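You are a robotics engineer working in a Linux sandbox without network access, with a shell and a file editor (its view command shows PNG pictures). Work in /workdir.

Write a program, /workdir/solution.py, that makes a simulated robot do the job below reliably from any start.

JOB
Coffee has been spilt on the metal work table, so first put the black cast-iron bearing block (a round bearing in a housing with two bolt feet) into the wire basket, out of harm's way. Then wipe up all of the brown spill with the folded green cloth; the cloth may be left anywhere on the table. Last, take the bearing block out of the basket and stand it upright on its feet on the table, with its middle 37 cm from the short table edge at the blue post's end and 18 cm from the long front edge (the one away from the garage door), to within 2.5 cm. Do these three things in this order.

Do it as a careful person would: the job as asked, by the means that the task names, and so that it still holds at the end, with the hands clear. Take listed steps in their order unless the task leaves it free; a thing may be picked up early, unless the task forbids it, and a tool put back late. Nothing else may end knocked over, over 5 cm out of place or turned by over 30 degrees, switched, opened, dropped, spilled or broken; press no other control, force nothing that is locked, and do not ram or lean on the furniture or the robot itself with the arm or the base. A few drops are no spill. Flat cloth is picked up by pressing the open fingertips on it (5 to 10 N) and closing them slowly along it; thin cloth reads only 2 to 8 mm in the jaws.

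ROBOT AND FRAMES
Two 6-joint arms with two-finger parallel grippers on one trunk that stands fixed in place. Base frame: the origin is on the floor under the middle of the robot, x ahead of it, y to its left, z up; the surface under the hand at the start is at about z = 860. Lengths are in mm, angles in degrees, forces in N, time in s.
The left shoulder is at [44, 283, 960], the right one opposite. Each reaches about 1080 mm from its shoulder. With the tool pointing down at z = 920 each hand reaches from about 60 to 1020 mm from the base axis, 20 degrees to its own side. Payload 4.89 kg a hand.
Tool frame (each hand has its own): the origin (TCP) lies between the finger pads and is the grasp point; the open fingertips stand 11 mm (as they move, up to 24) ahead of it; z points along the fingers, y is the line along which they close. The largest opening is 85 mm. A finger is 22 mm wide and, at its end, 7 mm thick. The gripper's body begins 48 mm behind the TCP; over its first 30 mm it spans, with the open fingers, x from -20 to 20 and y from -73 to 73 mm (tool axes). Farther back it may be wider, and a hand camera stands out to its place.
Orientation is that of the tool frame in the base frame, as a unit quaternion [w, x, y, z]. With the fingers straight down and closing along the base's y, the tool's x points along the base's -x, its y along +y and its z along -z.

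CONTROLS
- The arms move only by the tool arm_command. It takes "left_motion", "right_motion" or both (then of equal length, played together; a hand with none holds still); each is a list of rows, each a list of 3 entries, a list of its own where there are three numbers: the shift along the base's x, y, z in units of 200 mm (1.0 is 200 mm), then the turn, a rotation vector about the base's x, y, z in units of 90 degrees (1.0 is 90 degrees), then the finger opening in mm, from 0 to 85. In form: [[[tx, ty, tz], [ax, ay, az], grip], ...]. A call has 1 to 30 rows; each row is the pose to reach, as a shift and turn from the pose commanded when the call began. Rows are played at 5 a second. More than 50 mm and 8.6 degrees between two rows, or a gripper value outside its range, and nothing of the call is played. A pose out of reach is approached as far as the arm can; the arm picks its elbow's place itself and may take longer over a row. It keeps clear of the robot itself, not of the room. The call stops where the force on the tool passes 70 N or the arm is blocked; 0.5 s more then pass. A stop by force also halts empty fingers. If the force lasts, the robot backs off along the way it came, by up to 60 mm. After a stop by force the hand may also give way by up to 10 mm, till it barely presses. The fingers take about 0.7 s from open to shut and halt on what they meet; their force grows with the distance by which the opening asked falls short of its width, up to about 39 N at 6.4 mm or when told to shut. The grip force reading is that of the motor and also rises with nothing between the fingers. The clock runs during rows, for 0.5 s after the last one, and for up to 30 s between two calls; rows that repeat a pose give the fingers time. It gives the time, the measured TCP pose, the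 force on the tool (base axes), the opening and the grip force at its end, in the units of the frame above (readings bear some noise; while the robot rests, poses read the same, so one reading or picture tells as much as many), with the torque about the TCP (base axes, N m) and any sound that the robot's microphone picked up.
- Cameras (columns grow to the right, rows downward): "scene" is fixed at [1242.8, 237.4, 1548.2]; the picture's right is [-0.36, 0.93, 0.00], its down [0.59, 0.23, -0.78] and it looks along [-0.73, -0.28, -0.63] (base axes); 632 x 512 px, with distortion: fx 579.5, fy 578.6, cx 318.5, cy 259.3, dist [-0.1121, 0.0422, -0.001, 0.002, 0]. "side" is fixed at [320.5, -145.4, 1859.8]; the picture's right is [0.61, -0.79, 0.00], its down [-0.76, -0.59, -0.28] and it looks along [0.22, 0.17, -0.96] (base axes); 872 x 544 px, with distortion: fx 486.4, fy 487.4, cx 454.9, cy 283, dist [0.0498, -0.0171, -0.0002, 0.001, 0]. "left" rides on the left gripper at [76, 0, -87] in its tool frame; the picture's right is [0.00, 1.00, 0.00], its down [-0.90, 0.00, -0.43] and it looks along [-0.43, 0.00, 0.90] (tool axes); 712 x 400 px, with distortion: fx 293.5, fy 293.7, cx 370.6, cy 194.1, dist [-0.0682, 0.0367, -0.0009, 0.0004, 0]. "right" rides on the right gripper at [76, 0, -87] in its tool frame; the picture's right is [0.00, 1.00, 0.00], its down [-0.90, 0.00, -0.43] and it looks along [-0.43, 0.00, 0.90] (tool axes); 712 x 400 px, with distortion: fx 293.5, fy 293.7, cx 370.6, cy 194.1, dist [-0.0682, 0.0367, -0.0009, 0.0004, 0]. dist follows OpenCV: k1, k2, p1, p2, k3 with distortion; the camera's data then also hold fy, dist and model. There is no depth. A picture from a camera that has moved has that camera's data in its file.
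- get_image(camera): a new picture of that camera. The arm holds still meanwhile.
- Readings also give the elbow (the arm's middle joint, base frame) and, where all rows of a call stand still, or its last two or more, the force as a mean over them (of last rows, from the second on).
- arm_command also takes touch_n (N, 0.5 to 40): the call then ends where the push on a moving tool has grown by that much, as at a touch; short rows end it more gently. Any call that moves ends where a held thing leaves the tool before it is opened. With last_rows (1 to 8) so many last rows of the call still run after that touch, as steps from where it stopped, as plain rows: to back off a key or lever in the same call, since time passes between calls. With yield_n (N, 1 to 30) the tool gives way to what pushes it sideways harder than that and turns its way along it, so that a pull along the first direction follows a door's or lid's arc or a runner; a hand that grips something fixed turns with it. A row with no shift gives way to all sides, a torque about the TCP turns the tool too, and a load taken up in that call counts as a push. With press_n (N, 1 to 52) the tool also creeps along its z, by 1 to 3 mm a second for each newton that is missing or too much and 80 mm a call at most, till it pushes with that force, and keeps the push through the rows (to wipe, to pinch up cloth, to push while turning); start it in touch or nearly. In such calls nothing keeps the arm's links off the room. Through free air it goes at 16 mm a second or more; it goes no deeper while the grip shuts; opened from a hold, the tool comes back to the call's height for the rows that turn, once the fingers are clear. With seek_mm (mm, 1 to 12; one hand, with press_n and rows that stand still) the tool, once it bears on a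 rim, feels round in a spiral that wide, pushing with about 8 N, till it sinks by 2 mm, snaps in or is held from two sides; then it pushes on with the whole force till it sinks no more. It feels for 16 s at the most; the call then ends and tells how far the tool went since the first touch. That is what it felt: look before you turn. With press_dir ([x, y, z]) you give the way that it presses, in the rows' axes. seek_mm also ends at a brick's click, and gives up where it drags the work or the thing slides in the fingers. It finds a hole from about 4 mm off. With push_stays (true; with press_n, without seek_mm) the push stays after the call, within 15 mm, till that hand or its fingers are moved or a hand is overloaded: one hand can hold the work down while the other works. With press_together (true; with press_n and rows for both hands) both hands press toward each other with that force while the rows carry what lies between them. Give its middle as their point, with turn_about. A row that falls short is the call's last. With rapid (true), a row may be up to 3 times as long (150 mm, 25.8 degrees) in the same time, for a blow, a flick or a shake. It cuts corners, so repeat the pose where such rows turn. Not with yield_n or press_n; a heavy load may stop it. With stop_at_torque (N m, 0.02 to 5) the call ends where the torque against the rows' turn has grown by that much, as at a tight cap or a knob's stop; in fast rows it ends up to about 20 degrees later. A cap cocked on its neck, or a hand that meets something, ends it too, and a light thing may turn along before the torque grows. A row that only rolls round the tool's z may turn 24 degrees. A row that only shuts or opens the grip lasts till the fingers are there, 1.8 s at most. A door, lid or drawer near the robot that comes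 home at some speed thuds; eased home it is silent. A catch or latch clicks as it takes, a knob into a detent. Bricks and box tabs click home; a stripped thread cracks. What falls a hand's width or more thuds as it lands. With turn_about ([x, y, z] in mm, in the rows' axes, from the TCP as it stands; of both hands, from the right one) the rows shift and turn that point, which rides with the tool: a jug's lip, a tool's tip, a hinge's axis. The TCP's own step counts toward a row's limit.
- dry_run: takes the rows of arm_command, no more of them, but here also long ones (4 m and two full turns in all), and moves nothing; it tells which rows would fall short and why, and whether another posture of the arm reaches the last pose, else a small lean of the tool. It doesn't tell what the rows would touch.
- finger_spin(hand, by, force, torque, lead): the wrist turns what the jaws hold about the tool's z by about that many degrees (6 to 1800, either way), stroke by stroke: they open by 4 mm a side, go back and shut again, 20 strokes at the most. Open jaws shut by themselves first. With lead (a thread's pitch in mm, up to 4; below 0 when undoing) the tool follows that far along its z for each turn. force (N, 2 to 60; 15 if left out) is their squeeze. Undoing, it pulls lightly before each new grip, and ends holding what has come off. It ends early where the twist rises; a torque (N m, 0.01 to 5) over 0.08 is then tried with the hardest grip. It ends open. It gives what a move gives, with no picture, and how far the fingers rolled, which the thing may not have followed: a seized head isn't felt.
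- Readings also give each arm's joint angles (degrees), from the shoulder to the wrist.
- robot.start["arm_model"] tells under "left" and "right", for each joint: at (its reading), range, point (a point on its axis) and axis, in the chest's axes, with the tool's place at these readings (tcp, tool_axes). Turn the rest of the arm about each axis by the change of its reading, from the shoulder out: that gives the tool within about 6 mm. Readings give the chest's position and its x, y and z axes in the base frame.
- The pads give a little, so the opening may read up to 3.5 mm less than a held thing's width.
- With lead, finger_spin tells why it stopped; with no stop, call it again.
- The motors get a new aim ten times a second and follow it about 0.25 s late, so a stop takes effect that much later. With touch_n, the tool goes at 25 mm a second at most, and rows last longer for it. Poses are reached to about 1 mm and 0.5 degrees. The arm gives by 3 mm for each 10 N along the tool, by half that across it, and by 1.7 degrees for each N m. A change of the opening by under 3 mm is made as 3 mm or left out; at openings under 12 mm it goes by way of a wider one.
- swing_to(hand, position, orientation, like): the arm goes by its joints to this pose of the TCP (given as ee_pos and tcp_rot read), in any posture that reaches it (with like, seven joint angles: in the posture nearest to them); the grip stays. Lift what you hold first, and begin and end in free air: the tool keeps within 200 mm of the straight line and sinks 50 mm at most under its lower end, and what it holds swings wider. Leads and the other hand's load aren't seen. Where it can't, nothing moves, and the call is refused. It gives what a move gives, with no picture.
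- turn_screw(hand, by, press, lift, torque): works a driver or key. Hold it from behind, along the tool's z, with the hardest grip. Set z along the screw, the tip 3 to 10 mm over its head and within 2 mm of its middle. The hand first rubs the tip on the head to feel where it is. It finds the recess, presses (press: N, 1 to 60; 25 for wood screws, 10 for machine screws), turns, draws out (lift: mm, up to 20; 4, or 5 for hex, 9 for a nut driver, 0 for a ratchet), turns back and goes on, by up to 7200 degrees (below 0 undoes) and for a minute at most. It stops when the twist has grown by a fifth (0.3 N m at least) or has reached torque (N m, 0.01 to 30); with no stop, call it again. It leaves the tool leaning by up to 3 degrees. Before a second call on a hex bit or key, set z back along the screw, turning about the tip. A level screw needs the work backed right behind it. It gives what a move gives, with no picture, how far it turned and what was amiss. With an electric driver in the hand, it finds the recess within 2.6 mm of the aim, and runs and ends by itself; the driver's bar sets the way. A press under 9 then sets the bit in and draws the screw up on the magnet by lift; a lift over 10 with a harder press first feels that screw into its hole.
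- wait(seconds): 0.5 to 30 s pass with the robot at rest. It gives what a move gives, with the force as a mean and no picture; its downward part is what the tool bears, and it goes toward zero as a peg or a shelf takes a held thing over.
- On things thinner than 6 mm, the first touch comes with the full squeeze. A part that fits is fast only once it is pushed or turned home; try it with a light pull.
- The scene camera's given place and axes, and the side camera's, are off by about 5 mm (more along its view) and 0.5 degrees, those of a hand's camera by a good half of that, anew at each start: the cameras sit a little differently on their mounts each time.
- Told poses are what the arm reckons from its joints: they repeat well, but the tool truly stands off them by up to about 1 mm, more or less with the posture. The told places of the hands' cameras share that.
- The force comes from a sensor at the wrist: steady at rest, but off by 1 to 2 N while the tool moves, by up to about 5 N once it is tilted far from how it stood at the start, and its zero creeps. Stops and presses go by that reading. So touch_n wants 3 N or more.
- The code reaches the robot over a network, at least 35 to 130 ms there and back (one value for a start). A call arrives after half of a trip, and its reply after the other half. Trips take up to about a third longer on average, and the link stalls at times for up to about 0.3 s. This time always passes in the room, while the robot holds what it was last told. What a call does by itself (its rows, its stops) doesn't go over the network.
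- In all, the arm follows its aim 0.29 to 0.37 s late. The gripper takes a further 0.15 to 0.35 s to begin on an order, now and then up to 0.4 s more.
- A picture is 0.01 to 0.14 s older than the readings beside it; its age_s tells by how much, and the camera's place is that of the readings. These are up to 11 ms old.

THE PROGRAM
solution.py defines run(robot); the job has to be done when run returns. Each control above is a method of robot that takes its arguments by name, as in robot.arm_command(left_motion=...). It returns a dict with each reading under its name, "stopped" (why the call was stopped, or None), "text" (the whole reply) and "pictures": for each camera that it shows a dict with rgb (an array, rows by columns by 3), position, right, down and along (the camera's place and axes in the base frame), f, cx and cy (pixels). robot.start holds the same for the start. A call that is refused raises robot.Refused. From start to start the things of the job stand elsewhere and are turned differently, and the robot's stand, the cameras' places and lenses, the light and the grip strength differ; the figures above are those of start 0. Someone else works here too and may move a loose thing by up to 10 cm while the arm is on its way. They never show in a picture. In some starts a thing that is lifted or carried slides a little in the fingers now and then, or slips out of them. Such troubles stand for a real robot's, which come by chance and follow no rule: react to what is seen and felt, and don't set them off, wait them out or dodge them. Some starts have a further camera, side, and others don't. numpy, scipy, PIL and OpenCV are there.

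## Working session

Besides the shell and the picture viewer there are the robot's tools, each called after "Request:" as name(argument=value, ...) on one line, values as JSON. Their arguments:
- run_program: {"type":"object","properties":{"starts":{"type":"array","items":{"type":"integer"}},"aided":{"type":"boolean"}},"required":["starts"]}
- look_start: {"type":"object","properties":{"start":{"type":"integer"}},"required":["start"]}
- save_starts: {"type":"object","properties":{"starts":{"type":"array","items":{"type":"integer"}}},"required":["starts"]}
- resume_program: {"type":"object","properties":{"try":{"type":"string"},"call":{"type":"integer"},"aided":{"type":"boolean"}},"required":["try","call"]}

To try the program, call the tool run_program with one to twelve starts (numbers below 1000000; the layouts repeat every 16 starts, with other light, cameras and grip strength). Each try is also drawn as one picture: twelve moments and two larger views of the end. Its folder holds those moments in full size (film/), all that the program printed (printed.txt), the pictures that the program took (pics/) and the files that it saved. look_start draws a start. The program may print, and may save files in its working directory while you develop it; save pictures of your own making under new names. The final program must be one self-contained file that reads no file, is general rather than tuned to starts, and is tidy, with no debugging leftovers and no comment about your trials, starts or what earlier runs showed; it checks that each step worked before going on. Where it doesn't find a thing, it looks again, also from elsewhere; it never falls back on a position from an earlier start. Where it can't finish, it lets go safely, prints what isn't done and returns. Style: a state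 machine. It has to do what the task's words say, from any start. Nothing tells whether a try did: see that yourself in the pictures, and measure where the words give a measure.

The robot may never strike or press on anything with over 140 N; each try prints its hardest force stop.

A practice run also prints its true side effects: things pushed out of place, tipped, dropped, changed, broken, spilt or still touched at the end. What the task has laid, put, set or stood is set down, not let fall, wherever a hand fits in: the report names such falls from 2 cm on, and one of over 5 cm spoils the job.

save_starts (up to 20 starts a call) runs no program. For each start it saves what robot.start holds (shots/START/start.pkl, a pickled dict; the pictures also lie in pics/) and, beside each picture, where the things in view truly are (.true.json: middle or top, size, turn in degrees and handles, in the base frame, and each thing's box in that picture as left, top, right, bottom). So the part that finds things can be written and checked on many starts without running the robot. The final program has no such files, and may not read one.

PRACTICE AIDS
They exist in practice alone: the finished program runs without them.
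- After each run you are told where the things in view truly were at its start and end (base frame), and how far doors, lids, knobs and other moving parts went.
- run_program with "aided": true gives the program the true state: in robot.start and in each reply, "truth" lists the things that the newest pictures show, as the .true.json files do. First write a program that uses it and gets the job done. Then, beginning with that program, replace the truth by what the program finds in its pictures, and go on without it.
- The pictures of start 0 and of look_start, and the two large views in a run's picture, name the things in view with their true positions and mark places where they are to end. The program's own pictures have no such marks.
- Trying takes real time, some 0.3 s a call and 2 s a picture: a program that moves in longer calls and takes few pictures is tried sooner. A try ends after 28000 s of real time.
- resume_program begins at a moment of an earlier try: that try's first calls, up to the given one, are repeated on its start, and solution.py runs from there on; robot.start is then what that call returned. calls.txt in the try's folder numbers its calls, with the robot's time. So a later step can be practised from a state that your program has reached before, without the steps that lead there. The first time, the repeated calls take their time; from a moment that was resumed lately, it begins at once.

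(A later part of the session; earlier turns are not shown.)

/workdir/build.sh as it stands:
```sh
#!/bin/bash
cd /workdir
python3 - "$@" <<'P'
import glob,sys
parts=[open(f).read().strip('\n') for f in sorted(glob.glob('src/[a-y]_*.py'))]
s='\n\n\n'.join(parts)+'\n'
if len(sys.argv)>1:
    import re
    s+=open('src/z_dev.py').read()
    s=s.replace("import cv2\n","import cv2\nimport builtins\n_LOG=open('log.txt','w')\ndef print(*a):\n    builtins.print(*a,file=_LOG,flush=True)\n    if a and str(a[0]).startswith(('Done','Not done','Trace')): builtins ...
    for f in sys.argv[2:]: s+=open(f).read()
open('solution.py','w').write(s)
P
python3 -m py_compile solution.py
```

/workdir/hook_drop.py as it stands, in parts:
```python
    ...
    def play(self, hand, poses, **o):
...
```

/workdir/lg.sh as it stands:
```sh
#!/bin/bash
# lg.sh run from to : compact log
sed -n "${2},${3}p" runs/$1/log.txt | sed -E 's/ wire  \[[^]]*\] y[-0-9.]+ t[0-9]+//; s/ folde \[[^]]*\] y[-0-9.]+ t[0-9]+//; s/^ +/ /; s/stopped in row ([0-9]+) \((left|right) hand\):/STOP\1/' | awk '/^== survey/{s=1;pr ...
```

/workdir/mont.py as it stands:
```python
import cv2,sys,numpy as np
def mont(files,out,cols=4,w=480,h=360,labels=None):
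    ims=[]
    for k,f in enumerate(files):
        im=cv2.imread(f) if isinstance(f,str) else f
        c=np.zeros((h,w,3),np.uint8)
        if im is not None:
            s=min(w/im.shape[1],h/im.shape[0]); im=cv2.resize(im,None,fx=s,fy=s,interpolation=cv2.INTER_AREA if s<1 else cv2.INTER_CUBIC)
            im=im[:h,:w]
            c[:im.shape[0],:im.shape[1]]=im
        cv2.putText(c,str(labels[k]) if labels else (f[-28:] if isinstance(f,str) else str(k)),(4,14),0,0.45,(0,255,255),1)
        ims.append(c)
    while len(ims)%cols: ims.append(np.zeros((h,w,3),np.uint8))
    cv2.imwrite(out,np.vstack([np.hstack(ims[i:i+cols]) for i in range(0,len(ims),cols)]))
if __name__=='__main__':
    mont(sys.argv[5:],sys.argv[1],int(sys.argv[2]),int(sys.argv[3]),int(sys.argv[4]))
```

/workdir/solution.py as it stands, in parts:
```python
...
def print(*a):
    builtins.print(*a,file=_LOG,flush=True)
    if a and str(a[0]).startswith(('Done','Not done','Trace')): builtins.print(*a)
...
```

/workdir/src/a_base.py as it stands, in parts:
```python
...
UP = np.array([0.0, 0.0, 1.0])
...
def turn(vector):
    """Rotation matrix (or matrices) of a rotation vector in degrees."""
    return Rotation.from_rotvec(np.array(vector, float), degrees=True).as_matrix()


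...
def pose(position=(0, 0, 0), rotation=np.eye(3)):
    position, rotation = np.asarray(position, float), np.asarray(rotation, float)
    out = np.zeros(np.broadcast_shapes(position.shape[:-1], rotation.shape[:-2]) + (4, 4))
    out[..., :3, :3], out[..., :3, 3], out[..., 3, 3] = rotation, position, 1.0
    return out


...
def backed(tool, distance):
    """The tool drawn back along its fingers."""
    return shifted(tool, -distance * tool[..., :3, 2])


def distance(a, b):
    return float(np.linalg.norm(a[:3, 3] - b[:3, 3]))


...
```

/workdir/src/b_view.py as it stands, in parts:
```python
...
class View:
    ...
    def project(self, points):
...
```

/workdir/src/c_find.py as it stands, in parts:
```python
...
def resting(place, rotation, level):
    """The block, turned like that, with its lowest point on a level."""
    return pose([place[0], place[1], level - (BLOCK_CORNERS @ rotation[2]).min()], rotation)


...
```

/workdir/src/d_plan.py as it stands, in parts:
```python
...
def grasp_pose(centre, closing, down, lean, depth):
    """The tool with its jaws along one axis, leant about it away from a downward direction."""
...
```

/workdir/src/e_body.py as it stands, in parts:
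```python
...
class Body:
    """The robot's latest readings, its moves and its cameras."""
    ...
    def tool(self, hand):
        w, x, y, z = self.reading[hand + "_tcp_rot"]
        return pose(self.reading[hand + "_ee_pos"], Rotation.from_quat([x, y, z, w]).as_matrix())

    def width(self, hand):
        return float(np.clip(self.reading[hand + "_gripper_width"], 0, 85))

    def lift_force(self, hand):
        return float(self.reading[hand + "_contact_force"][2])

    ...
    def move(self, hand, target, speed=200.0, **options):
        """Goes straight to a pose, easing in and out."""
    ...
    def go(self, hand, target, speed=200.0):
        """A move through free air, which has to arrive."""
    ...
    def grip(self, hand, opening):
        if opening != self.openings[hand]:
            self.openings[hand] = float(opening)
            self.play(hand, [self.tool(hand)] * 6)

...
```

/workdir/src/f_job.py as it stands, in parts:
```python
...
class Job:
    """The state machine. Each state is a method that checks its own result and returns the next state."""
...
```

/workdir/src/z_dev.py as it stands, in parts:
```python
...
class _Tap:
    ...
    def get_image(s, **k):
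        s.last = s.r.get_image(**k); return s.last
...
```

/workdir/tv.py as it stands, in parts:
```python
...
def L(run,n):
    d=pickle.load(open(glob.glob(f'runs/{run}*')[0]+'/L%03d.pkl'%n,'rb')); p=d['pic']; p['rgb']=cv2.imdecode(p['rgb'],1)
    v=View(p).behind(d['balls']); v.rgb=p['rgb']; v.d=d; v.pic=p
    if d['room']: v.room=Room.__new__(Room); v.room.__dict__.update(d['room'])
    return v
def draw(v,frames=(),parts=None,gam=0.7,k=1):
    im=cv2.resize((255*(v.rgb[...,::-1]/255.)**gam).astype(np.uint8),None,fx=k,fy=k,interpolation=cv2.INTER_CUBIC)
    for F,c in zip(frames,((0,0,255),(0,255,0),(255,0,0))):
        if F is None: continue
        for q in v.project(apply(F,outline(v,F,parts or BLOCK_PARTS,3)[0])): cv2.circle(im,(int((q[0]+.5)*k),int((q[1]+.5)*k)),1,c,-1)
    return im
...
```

View /workdir/v/a.png

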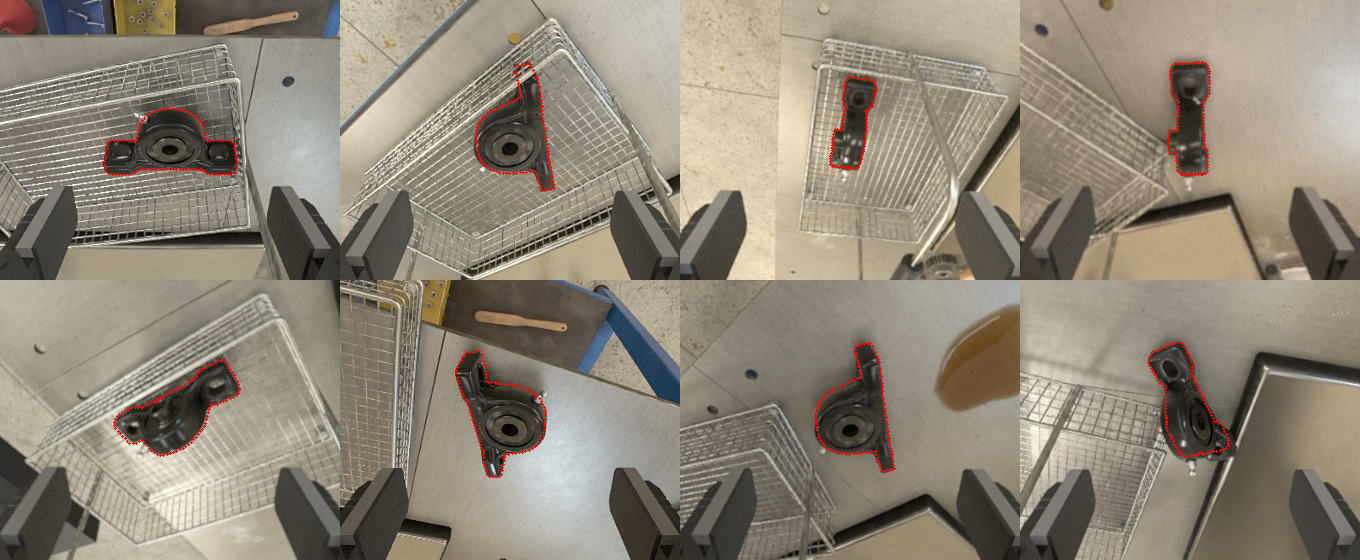

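```bash
cd /workdir && n=$(grep -n "HOOK" runs/016_start70/log.txt | head -1 | cut -d: -f1); ./lg.sh 016_start70 $((n+55)) $((n+400)) | grep -v "search_block\|table" | cut -c1-125 | awk 'NR<=42' ; echo ....; n=$(grep -n "== stand_up" runs/016_start70/log.txt | head -1 | cut -d: -f1); ./lg.sh 016_start70 $((n-14)) $((n+18)) | cut -c1-150;  n=$(grep -n "== stand_up" runs/016_start70/log.txt | sed -n 2p | cut -d: -f1); ./lg.sh 016_start70 $((n-3)) $((n+7)) | cut -c1-150
```

```text
== carry (task 2)
 t478.6 l n4 [548 -68 908] yaw -146 err 0.2 w 62.7 f [1.4, -1.4, -6.3]   
 look 76 left black [546, -66, 897] y-145.0 t82
 held_block [549 -64 899] yaw 34 tilt 82 roll -81 0.73
 t481.1 l n8 [577 -16 908] yaw -116 err 0.6 w 62.7 f [1.7, -2.0, -5.7]   
 look 77 left black [573, -15, 897] y-115.0 t82
 held_block [575 -12 900] yaw 65 tilt 82 roll -81 0.82
== put_down (task 2)
 t482.6 l n3 [576 -16 896] yaw -116 err 0.8 w 62.7 f [1.8, -1.3, -5.9]   
 t484.1 l n15 [577 -15 892] yaw -116 err 25.2 w 62.7 f [2.2, -1.3, -2.7] {'touch_n': 4} STOP5 the force  
== let_go (task 2)
 t486.4 l n6 [577 -15 892] yaw -116 err 0.0 w 82.9 f [1.6, -1.5, 0.4]   
 t488.9 l n9 [628  56 988] yaw -116 err 0.6 w 82.9 f [1.5, -1.8, 0.0]   
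 look 78 left black [573, -15, 881] y-116.0 t80
 settle_block [575 -17 882] yaw 64 tilt 80 roll -80 0.78
== choose (task 2)
== pick (task 2)
 t492.8 l n14 [ 490  370 1291] yaw -80 err 0.7 w 82.9 f [1.6, -1.1, 0.5]   
 t497.2 r n18 [ 497   20 1002] yaw 152 err 0.5 w 85.0 f [0.4, -1.7, 0.9]   
 t499.5 r n6 [ 498   20 1002] yaw 152 err 0.1 w 80.0 f [0.2, -1.4, 0.9]   
 look 79 right black [573, -15, 881] y-116.0 t80
 settle_block [575 -17 881] yaw 65 tilt 81 roll -81 0.85
 t501.8 r n7 [534   1 937] yaw 157 err 0.6 w 80.0 f [-0.3, -1.1, 1.1]   
 look 80 right black [573, -15, 881] y-116.0 t80
 settle_block [575 -17 881] yaw 65 tilt 82 roll -82 0.90
 t504.9 r n11 [564 -11 894] yaw 151 err 0.5 w 80.0 f [-0.1, -1.0, 1.3] {'touch_n': 6}  
 t507.3 r n6 [563 -11 894] yaw 151 err 1.0 w 60.8 f [-0.1, -1.0, 3.3]   
== stand_up (task 2)
 t511.6 r n18 [626 -41 908] yaw 154 err 0.4 w 59.2 f [-2.8, 4.0, 3.4]   
== let_go (task 2)
 t514.4 r n6 [626 -41 908] yaw 154 err 0.1 w 80.0 f [-0.7, 4.2, -0.4]   
 t516.9 r n9 [708 -82 998] yaw 154 err 1.1 w 80.0 f [-0.5, 3.9, 0.1]   
 look 81 right black [630, -42, 881] y-116.0 t80
 settle_block [635 -46 887] yaw -114 tilt 0 roll -0 0.56
== locate (task 2)
 t520.2 r n9 [ 648  -47 1041] yaw 160 err 0.7 w 80.0 f [0.4, -0.2, 0.3]   
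 look 82 right black [630, -42, 881] y-116.0 t80
 t527.1 r n20 [ 651 -105 1191] yaw 28 err 0.9 w 80.0 f [0.9, -0.6, -0.5]   
 t532.2 r n22 [ 666   19 1014] yaw -120 err 0.6 w 80.0 f [0.1, -0.2, 0.5]   
 look 83 right black [630, -42, 881] y-116.0 t80
== choose (task 2)
 way left (638,-43,895|-125) (604,-13,895|-140)
....
 look 78 left black [573, -15, 881] y-116.0 t80
 settle_block [575 -17 882] yaw 64 tilt 80 roll -80 0.78
== choose (task 2)
== pick (task 2)
 t492.8 l n14 [ 490  370 1291] yaw -80 err 0.7 w 82.9 f [1.6, -1.1, 0.5]   
 t497.2 r n18 [ 497   20 1002] yaw 152 err 0.5 w 85.0 f [0.4, -1.7, 0.9]   
 t499.5 r n6 [ 498   20 1002] yaw 152 err 0.1 w 80.0 f [0.2, -1.4, 0.9]   
 look 79 right black [573, -15, 881] y-116.0 t80
 settle_block [575 -17 881] yaw 65 tilt 81 roll -81 0.85
 t501.8 r n7 [534   1 937] yaw 157 err 0.6 w 80.0 f [-0.3, -1.1, 1.1]   
 look 80 right black [573, -15, 881] y-116.0 t80
 settle_block [575 -17 881] yaw 65 tilt 82 roll -82 0.90
 t504.9 r n11 [564 -11 894] yaw 151 err 0.5 w 80.0 f [-0.1, -1.0, 1.3] {'touch_n': 6}  
 t507.3 r n6 [563 -11 894] yaw 151 err 1.0 w 60.8 f [-0.1, -1.0, 3.3]   
== stand_up (task 2)
 t511.6 r n18 [626 -41 908] yaw 154 err 0.4 w 59.2 f [-2.8, 4.0, 3.4]   
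== let_go (task 2)
 t514.4 r n6 [626 -41 908] yaw 154 err 0.1 w 80.0 f [-0.7, 4.2, -0.4]   
 t516.9 r n9 [708 -82 998] yaw 154 err 1.1 w 80.0 f [-0.5, 3.9, 0.1]   
 look 81 right black [630, -42, 881] y-116.0 t80
 settle_block [635 -46 887] yaw -114 tilt 0 roll -0 0.56
== locate (task 2)
 t520.2 r n9 [ 648  -47 1041] yaw 160 err 0.7 w 80.0 f [0.4, -0.2, 0.3]   
 look 82 right black [630, -42, 881] y-116.0 t80
 search_block [463 -48 874] yaw -179 tilt 97 roll 83 0.59
 search_block [631 -42 881] yaw 64 tilt 81 roll -81 0.85
 t527.1 r n20 [ 651 -105 1191] yaw 28 err 0.9 w 80.0 f [0.9, -0.6, -0.5]   
 t532.2 r n22 [ 666   19 1014] yaw -120 err 0.6 w 80.0 f [0.1, -0.2, 0.5]   
 look 83 right black [630, -42, 881] y-116.0 t80
 search_block [631 -43 882] yaw 64 tilt 81 roll -81 0.81
== choose (task 2)
 way left (638,-43,895|-125) (604,-13,895|-140)
== pick (task 2)
 settle_block [606 -13 881] yaw 51 tilt 81 roll -81 0.92
 t582.1 r n12 [596  -6 892] yaw 143 err 0.6 w 79.7 f [-0.6, -1.2, 1.5] {'touch_n': 6}  
 t584.6 r n6 [596  -5 893] yaw 143 err 0.9 w 60.8 f [-0.7, -1.6, 4.0]   
== stand_up (task 2)
 t588.9 r n18 [649 -48 906] yaw 141 err 0.1 w 60.5 f [-0.7, 4.2, 0.4]   
== let_go (task 2)
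 t591.2 r n6 [649 -48 906] yaw 141 err 0.9 w 80.0 f [0.3, 4.2, 0.2]   
 t593.7 r n9 [ 720 -107  998] yaw 141 err 0.4 w 80.0 f [0.0, 3.9, 0.2]   
 look 92 right black [649, -48, 881] y-129.0 t80
 settle_block [655 -54 889] yaw 53 tilt 2 roll -1 0.54
== locate (task 2)
```

```bash
cd /workdir
for r in 006_start5 007_start5 007_start0; do echo "## $r"; wc -l runs/$r/solution.py; cut -c1-170 runs/$r/printed.txt | tail -14; done; tail -32 runs/006_start5/solution.py | cut -c1-190
```

```text
## 006_start5
72 runs/006_start5/solution.py
gentle [804.0, 39.0, 894.0] -91.0 1 [860.0, 928.0] rel [  0.5   5.6 -37. ] w 20.8 24.8 F [-0.6, -1.6, -0.4] 
shake [803.0, 38.0, 894.0] -91.0 1 [860.0, 928.0] rel [  0.3   5.2 -37.8] w 20.8 24.5 F [-0.4, -1.3, 0.5] 
== 35 36 0 [803.0, 39.0, 893.0] -91.0 0 [860.0, 926.0] rel [  -1.2  -44.1 -146. ] w 54.9 0.1 F [-0.3, -1.4, 0.9] 
grip [803.0, 39.0, 893.0] -91.0 0 [860.0, 926.0] rel [ -0.6 -20.4 -28.2] w 22.0 24.8 F [0.3, -0.4, 1.5] 
lift [803.0, 39.0, 905.0] -91.0 1 [871.0, 938.0] rel [ -0.9 -20.4 -28. ] w 21.6 25.1 F [0.0, -0.7, -5.4] 
wait [803.0, 39.0, 905.0] -91.0 1 [871.0, 938.0] rel [ -0.8 -20.4 -28. ] w 21.6 24.6 F [0.2, -1.0, -5.4] 
gentle [803.0, 40.0, 894.0] -91.0 0 [860.0, 927.0] rel [ -0.4 -19.6 -39.5] w 20.8 24.6 F [-0.6, -1.0, -5.8] 
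shake [803.0, 40.0, 894.0] -91.0 0 [861.0, 927.0] rel [ -0.5 -19.4 -39.5] w 20.8 24.6 F [0.1, -0.9, -5.0] 
== 15 14 25 [803.0, 40.0, 893.0] -91.0 0 [860.0, 926.0] rel [  -0.8  -59.3 -157.1] w 54.9 0.1 F [0.4, -0.9, 1.2] 
grip [803.0, 40.0, 893.0] -91.0 0 [860.0, 926.0] rel [  0.1  20.9 -18.1] w 22.0 24.5 F [0.8, -0.7, 0.5] 
lift [803.0, 41.0, 905.0] -90.0 4 [868.0, 942.0] rel [ -0.1  21.4 -18.8] w 21.6 24.8 F [0.8, -0.6, -5.7] 
wait [803.0, 41.0, 904.0] -90.0 4 [867.0, 942.0] rel [ -0.1  21.3 -19.7] w 21.6 24.4 F [0.4, -0.4, -6.1] 
gentle [802.0, 41.0, 904.0] -90.0 5 [865.0, 942.0] rel [ -0.5  21.8 -19.6] w 21.6 24.6 F [0.1, -0.7, -6.1] 
shake [803.0, 41.0, 903.0] -90.0 9 [860.0, 946.0] rel [  0.2  21.5 -22.1] w 20.8 24.3 F [-0.2, -1.1, -2.9] 
## 007_start5
70 runs/007_start5/solution.py
lift [799, 53, 893] -90.0 0 860.0 rel [  0.   -9.4 -44.5] w 20.8 24.5 Fz 0.9 
gentle [799, 54, 894] -90.0 0 861.0 rel [ -0.1  -8.8 -44.6] w 20.8 24.6 Fz 0.5 
gentle [800, 54, 894] -90.0 0 861.0 rel [  0.4  -8.7 -44.5] w 20.8 24.6 Fz 0.5 
gentle [799, 54, 894] -90.0 0 861.0 rel [ -0.1  -8.9 -44.1] w 20.8 25.1 Fz 0.6 
gentle [800, 54, 894] -90.0 0 861.0 rel [  0.5  -8.4 -44.7] w 20.8 24.4 Fz 0.6 
gentle [800, 54, 894] -90.0 0 861.0 rel [  0.7  -8.9 -44.1] w 20.8 24.5 Fz 0.9 
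== 40 3 3 [800, 53, 893] -90.0 0 860.0 rel [   0.7  -54.2 -156.3] w 48.0 0.0 Fz 0.9 
grip [800, 53, 893] -90.0 0 860.0 rel [ 4.1  0.1 -3.8] w 31.2 24.4 Fz 1.8 
lift [796, 55, 894] -90.0 0 860.0 rel [  0.6   3.4 -35.7] w 20.8 24.6 Fz -4.3 
gentle [796, 55, 895] -90.0 0 861.0 rel [ -0.1   2.5 -36. ] w 20.8 25.2 Fz -5.1 
gentle [796, 55, 895] -90.0 0 862.0 rel [  0.1   2.7 -35.9] w 20.8 24.6 Fz -5.2 
gentle [795, 55, 895] -90.0 0 862.0 rel [ -0.2   2.7 -35.9] w 20.8 24.6 Fz -5.1 
gentle [796, 56, 895] -90.0 0 862.0 rel [ -0.1   3.3 -36.4] w 20.8 25.1 Fz -4.7 
gentle [796, 55, 895] -90.0 0 862.0 rel [  0.3   2.6 -36.3] w 20.8 23.7 Fz -5.1 
## 007_start0
70 runs/007_start0/solution.py
lift [794, 26, 928] -90.0 0 895.0 rel [  4.1  -8.6 -10.1] w 31.2 38.6 Fz -6.1 
gentle [794, 25, 928] -90.0 0 895.0 rel [ 4.2 -9.3 -9.9] w 31.2 39.1 Fz -5.3 
gentle [794, 25, 928] -90.0 0 895.0 rel [ 4.  -9.3 -9.9] w 31.2 39.1 Fz -5.5 
gentle [794, 26, 928] -90.0 0 894.0 rel [ 4.2 -8.7 -9.9] w 31.2 39.2 Fz -5.3 
gentle [794, 26, 928] -90.0 0 894.0 rel [ 3.8 -8.9 -9.8] w 31.2 38.5 Fz -5.3 
gentle [794, 26, 928] -90.0 0 895.0 rel [  4.   -8.8 -10.2] w 31.2 38.9 Fz -5.7 
== 40 3 3 [794, 26, 893] -90.0 0 860.0 rel [   4.7  -53.3 -123.3] w 48.1 0.1 Fz 0.3 
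grip [794, 26, 893] -90.0 0 860.0 rel [ 4.3  0.8 -2.5] w 31.2 38.3 Fz 1.2 
lift [793, 27, 929] -90.0 0 896.0 rel [ 3.8  1.  -2.5] w 31.2 38.7 Fz -5.4 
gentle [793, 27, 929] -90.0 0 896.0 rel [ 3.7  0.7 -2.5] w 31.2 38.4 Fz -5.4 
gentle [794, 26, 929] -90.0 0 896.0 rel [ 4.7  0.3 -2.5] w 31.2 39.2 Fz -4.9 
gentle [794, 28, 923] -90.0 4 886.0 rel [ 4.5  2.2 -8.5] w 31.2 38.7 Fz -5.3 
gentle [794, 28, 923] -90.0 4 886.0 rel [ 4.5  1.9 -8.3] w 31.2 39.2 Fz -5.3 
gentle [794, 28, 924] -90.0 4 886.0 rel [ 4.5  1.8 -7.9] w 31.2 39.2 Fz -5.3 
        return s.move(h,cam-R@np.array([76,0,-87.]),R)
def run(robot):
    d=Dev(robot); h='left'
    def blk(tag,c='scene'):
        r=robot.get_image(camera=c); d.n+=1; pickle.dump(r,open(f'p{d.n:02d}_{c}_{tag}.pkl','wb'))
        for t in r['truth']:
            if t['name']=='black pillow block bearing':
                p,_=d.pose(h); l=d.last
                print(tag,t['centre'],t['yaw'],t['tilt'],t['foot_top_z'],'rel',np.round(t['centre']-p,1),'w',l[h+'_gripper_width'],l[h+'_grip_force'],'F',l[h+'_contact_force'],(l['stopped'] 
    d.move('right',[400,-400,1200])
    d.move(h,[700,150,1100])
    for tilt,back,lat in [(45,14,25),(35,36,0),(40,28,14),(45,14,25),(35,36,0),(15,14,25)]:
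        t=blk('== %s %s %s'%(tilt,back,lat))
        if t['tilt']>10: break
        yaw=t['yaw']+90
        R=tool(yaw-90,tilt); z=R[:,2]
        G=np.array([t['centre'][0],t['centre'][1],892])-back*z-lat*R[:,0]
        g=55
        d.move(h,G-70*z+[0,0,30],R,grip=g)
        d.move(h,G,R,step=20)
        d.move(h,None,None,grip=0,hold=5); blk('grip',h)
        d.move(h,G+[0,0,12],R,step=4,hold=2); blk('lift',h)
        d.last=robot.wait(seconds=8); blk('wait',h)
        if d.last[h+'_gripper_width']>10:
            d.cmd(h,[[[-40*(1-np.cos(a))/200,0,0],[0,0,0],0] for a in np.linspace(0,4*np.pi,30)]); blk('gentle',h)
        if d.last[h+'_gripper_width']>10:
            rows=[[[x/200,y/200,0],[0,0,0],0] for x,y in [(-30,0),(-60,0),(-30,0),(0,0),(-20,20),(-20,-10),(0,0)]*3]
            d.cmd(h,rows); blk('shake',h)
        if d.last[h+'_gripper_width']>10:
            d.move(h,G-[0,0,5],R,step=4,touch_n=8)
        d.move(h,None,None,grip=g,hold=4)
        d.move(h,d.pose(h)[0]-70*z+[0,0,60],R,step=20)
```

```bash
cd /workdir && python3 - <<'P'
exec(open('tv.py').read())
ims=[]
for n in (79,80,81,77):
    v=L('016_start70',n); t=np.array(v.d['truth']['black']['centre'],float); c=v.project(t).astype(int)
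    im=draw(v,gam=0.55,k=2); x=np.clip(2*c[0]-300,0,1424-600); y=np.clip(2*c[1]-200,0,800-400); ims.append(im[y:y+400,x:x+600])
cv2.imwrite('v/a.png',np.vstack([np.hstack(ims[:2]),np.hstack(ims[2:])]))
P
```

```text
(no output)
```

View /workdir/v/a.png

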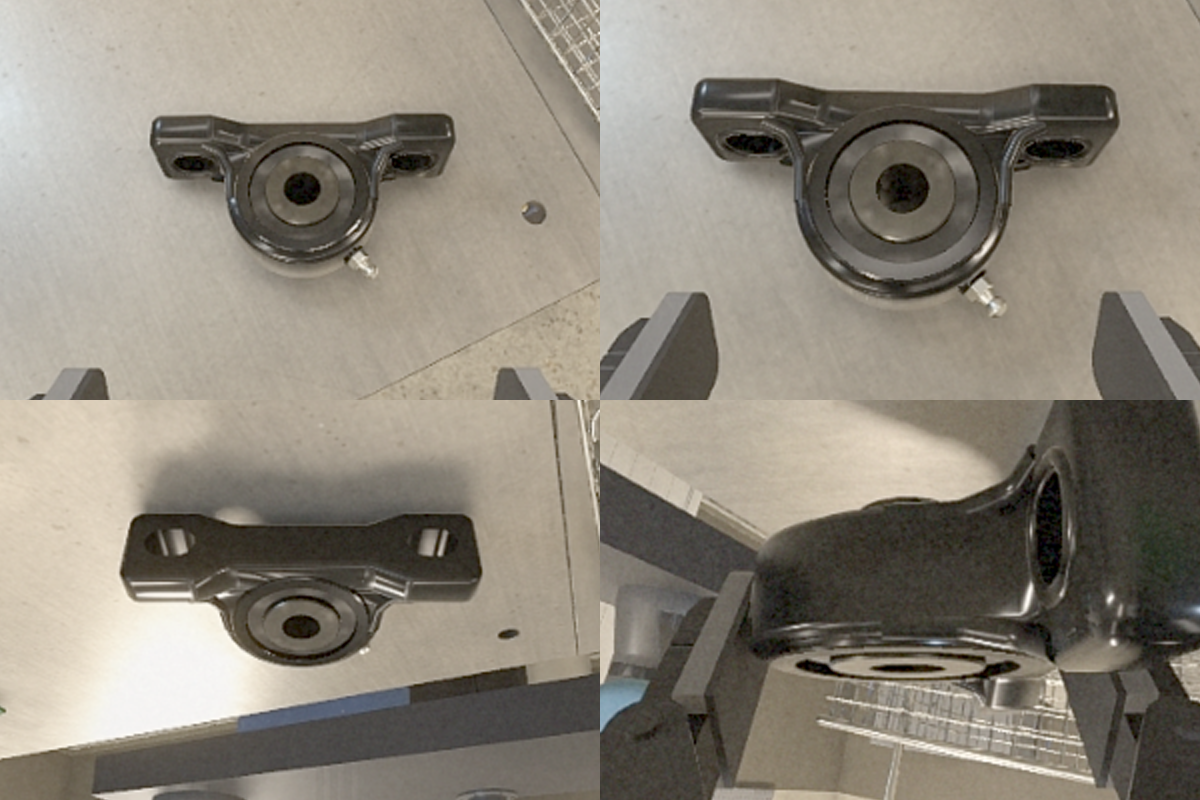

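```bash
cd /workdir && grep -n " 499.5 s" runs/016_start70/calls.txt; cat > exp_right.py <<'P'

def run(robot):
    JOB[0] = j = Job(_Tap(robot)); j.state = 'survey'; b = j.body; h = 'right'; b.openings[h] = 80.0
    Body.play = _play
    def truth():
        r = robot.get_image(camera='scene'); t = [t for t in r['truth'] if 'pillow' in t['name'] and 'centre' in t]
        return t[0] if t else dict(centre=[0, 0, 0], tilt=-1, yaw=0)
    home = b.tool(h); block = resting([575, -17], turn(64.5 * UP) @ turn([-81, 0, 0]), 860)
    for (y0, z0, lean, sweep) in VARIANTS:
        up = np.sign(block[2, 1]); a = np.radians(lean)
        G = grasp_pose([0, y0 * up, z0], [up, 0, 0], np.array([0, -up * np.cos(a), -np.sin(a)]), 0, 0)
        b.go(h, backed(block @ G, 100)); b.move(h, backed(block @ G, 20), 80); s = b.move(h, block @ G, 25, touch_n=8); b.grip(h, 0)
        out = ['w %.1f' % b.width(h), 'touch' if s else '', b.reading[h + '_contact_force']]
        edge = np.array([0, -16 * up, -32.]); hold = np.linalg.inv(block) @ b.tool(h)
        for k in (1, 2, 3):
            T = [block @ pose(edge, turn([-up * sweep * f / 3, 0, 0])) @ pose(-edge) @ hold for f in np.linspace(k - 1, k, 7)[1:]]
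            b.play(h, T); out.append('t%s w%.1f fz%.0f' % (truth()['tilt'], b.width(h), b.lift_force(h)))
        t = truth()
        if t['tilt'] < 30:
            b.play(h, [block @ pose(edge, turn([-up * sweep * f, 0, 0])) @ pose(-edge) @ hold for f in np.linspace(1, 0, 18)[1:]])
        else:
            b.move(h, block @ hold @ pose([0, 0, -3]), 60)
        b.grip(h, 80); b.go(h, backed(b.tool(h), 110)); t2 = truth()
        builtins.print((y0, z0, lean, sweep), *out, 'after', t2['centre'], t2['tilt'], t2['yaw'])
        if t2['tilt'] < 60: break
        block = resting(t2['centre'], turn((t2['yaw'] + 180) * UP) @ turn([-81, 0, 0]), 860)
VARIANTS = [(9, 6, 45, 81), (3, 6, 45, 81), (3, 10, 55, 81), (4, 0, 20, 70), (4, -4, 5, 66), (0, 12, 62, 81)]
P
./build.sh dev exp_right.py
```

```text
234:234 499.5 s arm_command
```

Request:
resume_program(try="016_start70", call=234, aided=true)

```text
start 70: the program ran to its end; ended at 524 s after 15 calls; force stops 0; side effects: none; picture: runs/017_start70/film.png
truly, at the start (base frame, mm): black pillow block bearing middle [923.0, 13.0, 893.0], turned -90.0 degrees; wire parts basket top [590.0, -239.0, 868.0], turned 94.0 degrees; folded cleaning cloth middle [715.0, 227.0, 870.0], turned -16.0 degrees; table front strip top [625.0, -420.0, 860.0], turned -90.0 degrees; wire parts basket middle [586.0, -239.0, 954.0], turned 94.0 degrees
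truly, at the end (base frame, mm): black pillow block bearing middle [650.0, -57.0, 893.0], turned -120.0 degrees; wire parts basket top [591.0, -240.0, 868.0], turned 94.0 degrees; folded cleaning cloth middle [664.0, 264.0, 870.0], turned -16.0 degrees; table front strip top [625.0, -420.0, 860.0], turned -90.0 degrees; bearing inner ring middle [648.0, -56.0, 892.0], turned to -80.1 degrees (shut 0.0, open 360.0); wire parts basket middle [586.0, -240.0, 954.0], turned 94.0 degrees; dark v-belt sheave middle [905.0, 152.0, 872.0], turned -90.0 degrees
truly, parts that move: bearing inner ring turns from 0 (shut) to 360 (open) degrees: 0 at the start, -80.1 to 4.7 on the way, -80.1 at the end; long puller jaw turns from -4 (shut) to 45 (open) degrees: -0 at the start, -0 to -0 on the way, -0 at the end; short puller jaw turns from -4 (shut) to 45 (open) degrees: -0 at the start, -0 to -0 on the way, -0 at the end; puller forcing screw turns from 0 (shut) to 6912 (open) degrees: 1440 at the start, 1440 to 1440 on the way, 1440 at the end
(9, 6, 45, 81) w 60.8  [0.0, -1.0, 3.9] t77 w60.5 fz-2 t74 w60.5 fz0 t81 w60.8 fz14 after [650.0, -57.0, 893.0] 0 -120.0
```

```bash
cd /workdir && ls runs/017_start70/film runs/017_start70/pics | head -40; cat runs/017_start70/calls.txt | tail -16; python3 - <<'P'
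import cv2,glob,numpy as np
fs=sorted(glob.glob('runs/017_start70/pics/*scene*.png'))[-4:]
print(fs)
ims=[cv2.resize(cv2.imread(f)[60:330,100:440],None,fx=2,fy=2,interpolation=cv2.INTER_CUBIC) for f in fs]
cv2.imwrite('v/a.png',np.vstack([np.hstack(ims[:2]),np.hstack(ims[2:])]))
P
```

```text
runs/017_start70/film:
00_0s.png
01_39s.png
02_66s.png
03_98s.png
04_126s.png
05_162s.png
06_205s.png
07_263s.png
08_345s.png
09_454s.png
10_511s.png
11_524s.png

runs/017_start70/pics:
281_scene.json
281_scene.png
283_scene.json
283_scene.png
285_scene.json
285_scene.png
286_scene.json
286_scene.png
290_scene.json
290_scene.png
234 499.5 s arm_command
235 500.8 s arm_command
236 502.9 s arm_command
237 504.6 s arm_command
238 507.1 s arm_command
239 509.0 s arm_command
240 509.1 s get_image
241 511.0 s arm_command
242 511.1 s get_image
243 513.0 s arm_command
244 513.0 s get_image
245 513.1 s get_image
246 519.6 s arm_command
247 522.1 s arm_command
248 523.8 s arm_command
249 523.9 s get_image
['runs/017_start70/pics/283_scene.png', 'runs/017_start70/pics/285_scene.png', 'runs/017_start70/pics/286_scene.png', 'runs/017_start70/pics/290_scene.png']
```

View /workdir/v/a.png

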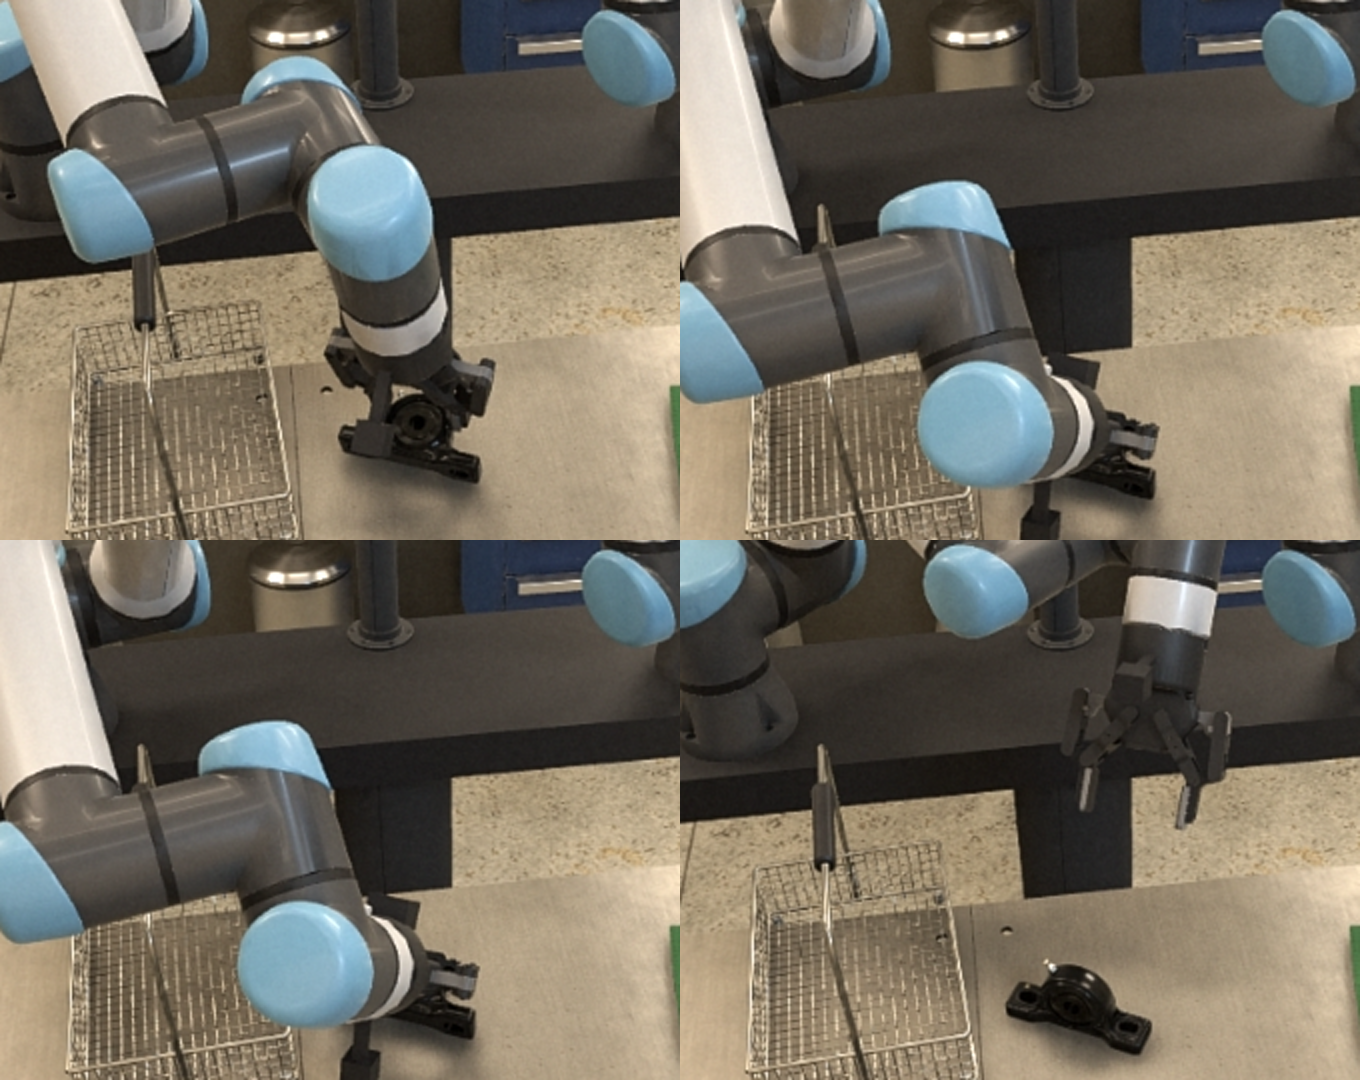

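```bash
cd /workdir && cat > exp_right.py <<'P'

def run(robot):
    JOB[0] = j = Job(_Tap(robot)); j.state = 'survey'; b = j.body; h = 'right'; b.openings[h] = 80.0
    Body.play = _play
    def truth():
        r = robot.get_image(camera='scene'); t = [t for t in r['truth'] if 'pillow' in t['name'] and 'centre' in t]
        return t[0] if t else dict(centre=[0, 0, 0], tilt=-1, yaw=0)
    block = resting([575, -17], turn(64.5 * UP) @ turn([-81, 0, 0]), 860)
    for (y0, z0, lean, sweep) in VARIANTS:
        up = np.sign(block[2, 1]); a = np.radians(lean)
        G = grasp_pose([0, y0 * up, z0], [up, 0, 0], np.array([0, -up * np.cos(a), -np.sin(a)]), 0, 0)
        b.go(h, backed(block @ G, 100)); b.move(h, backed(block @ G, 20), 80); s = b.move(h, block @ G, 25, touch_n=8); b.grip(h, 0)
        out = ['w %.1f' % b.width(h), 'touch' if s else '', 'err %.0f' % distance(b.tool(h), block @ G), 'fz%.0f' % b.lift_force(h), 't%s |' % truth()['tilt']]
        edge = np.array([0, -16 * up, -32.]); hold = np.linalg.inv(block) @ b.tool(h)
        at = lambda f: block @ pose(edge, turn([-up * sweep * f, 0, 0])) @ pose(-edge) @ hold
        for k in (1, 2, 3, 4):
            b.play(h, [at(f / 4) for f in np.linspace(k - 1, k, 6)[1:]]); t = truth(); out.append('t%s w%.1f fz%.0f |' % (t['tilt'], b.width(h), b.lift_force(h)))
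        b.grip(h, 80); t2 = truth()
        builtins.print((y0, z0, lean, sweep), *out, 'after', t2['centre'], t2['tilt'], t2['yaw'])
        b.go(h, backed(b.tool(h), 110))
        if t2['tilt'] < 60:
            break
        block = resting(t2['centre'], turn((t2['yaw'] + 180) * UP) @ turn([-81, 0, 0]), 860)
VARIANTS = [(9, 24, 74, 81), (9, 14, 74, 81), (7, 19, 60, 81)]
P
./build.sh dev exp_right.py
```

```text
(no output)
```

Request:
resume_program(try="016_start70", call=234, aided=true)

```text
start 70: the program crashed; ended at 502 s after 2 calls; force stops 0; side effects: pillow block tipped; picture: runs/018_start70/film.png
truly, at the start (base frame, mm): black pillow block bearing middle [923.0, 13.0, 893.0], turned -90.0 degrees; wire parts basket top [590.0, -239.0, 868.0], turned 94.0 degrees; folded cleaning cloth middle [715.0, 227.0, 870.0], turned -16.0 degrees; table front strip top [625.0, -420.0, 860.0], turned -90.0 degrees; wire parts basket middle [586.0, -239.0, 954.0], turned 94.0 degrees
truly, at the end (base frame, mm): black pillow block bearing middle [573.0, -15.0, 881.0], turned -116.0 degrees; wire parts basket top [591.0, -240.0, 868.0], turned 94.0 degrees; folded cleaning cloth middle [664.0, 264.0, 870.0], turned -16.0 degrees; table front strip top [625.0, -420.0, 860.0], turned -90.0 degrees; bearing inner ring middle [574.0, -16.0, 880.0], turned to -79.0 degrees (shut 0.0, open 360.0); wire parts basket middle [586.0, -240.0, 954.0], turned 94.0 degrees
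truly, parts that move: bearing inner ring turns from 0 (shut) to 360 (open) degrees: -79 at the start, -79 to -79 on the way, -79 at the end
Traceback (most recent call last):
  File "solution.py", line 1502, in run
    b.go(h, backed(block @ G, 100)); b.move(h, backed(block @ G, 20), 80); s = b.move(h, block @ G, 25, touch_n=8); b.grip(h, 0)
    ~~~~^^^^^^^^^^^^^^^^^^^^^^^^^^^
  File "solution.py", line 1001, in go
    raise Setback(f"the {hand} hand didn't arrive")
<run_path>.Setback: the right hand didn't arrive
```

```bash
cd /workdir && ls && wc -l src/*.py && cat build.sh
```

```text
__pycache__
build.sh
cal.py
cases.py
dev_collect.py
devlib.py
dump.py
edit.py
ev.py
exp_right.py
geo.py
hook_drop.py
lg.sh
mont.py
o1.txt
o2.txt
pics
runs
shots
solution.py
src
start0
summ.py
t1.py
t2.py
t3.py
tp.py
tv.py
v
viewrun.py
wp.py
x1.py
x2.py
x3.py
x4.py
  176 src/a_base.py
  165 src/b_view.py
  205 src/c_find.py
  382 src/d_plan.py
   87 src/e_body.py
  404 src/f_job.py
   58 src/z_dev.py
 1477 total
#!/bin/bash
cd /workdir
python3 - "$@" <<'P'
import glob,sys
parts=[open(f).read().strip('\n') for f in sorted(glob.glob('src/[a-y]_*.py'))]
s='\n\n\n'.join(parts)+'\n'
if len(sys.argv)>1:
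    import re
    s+=open('src/z_dev.py').read()
    s=s.replace("import cv2\n","import cv2\nimport builtins\n_LOG=open('log.txt','w')\ndef print(*a):\n    builtins.print(*a,file=_LOG,flush=True)\n    if a and str(a[0]).startswith(('Done','Not done','Trace')): builtins.print(*a)\n",1)
    for f in sys.argv[2:]: s+=open(f).read()
open('solution.py','w').write(s)
P
python3 -m py_compile solution.py
```

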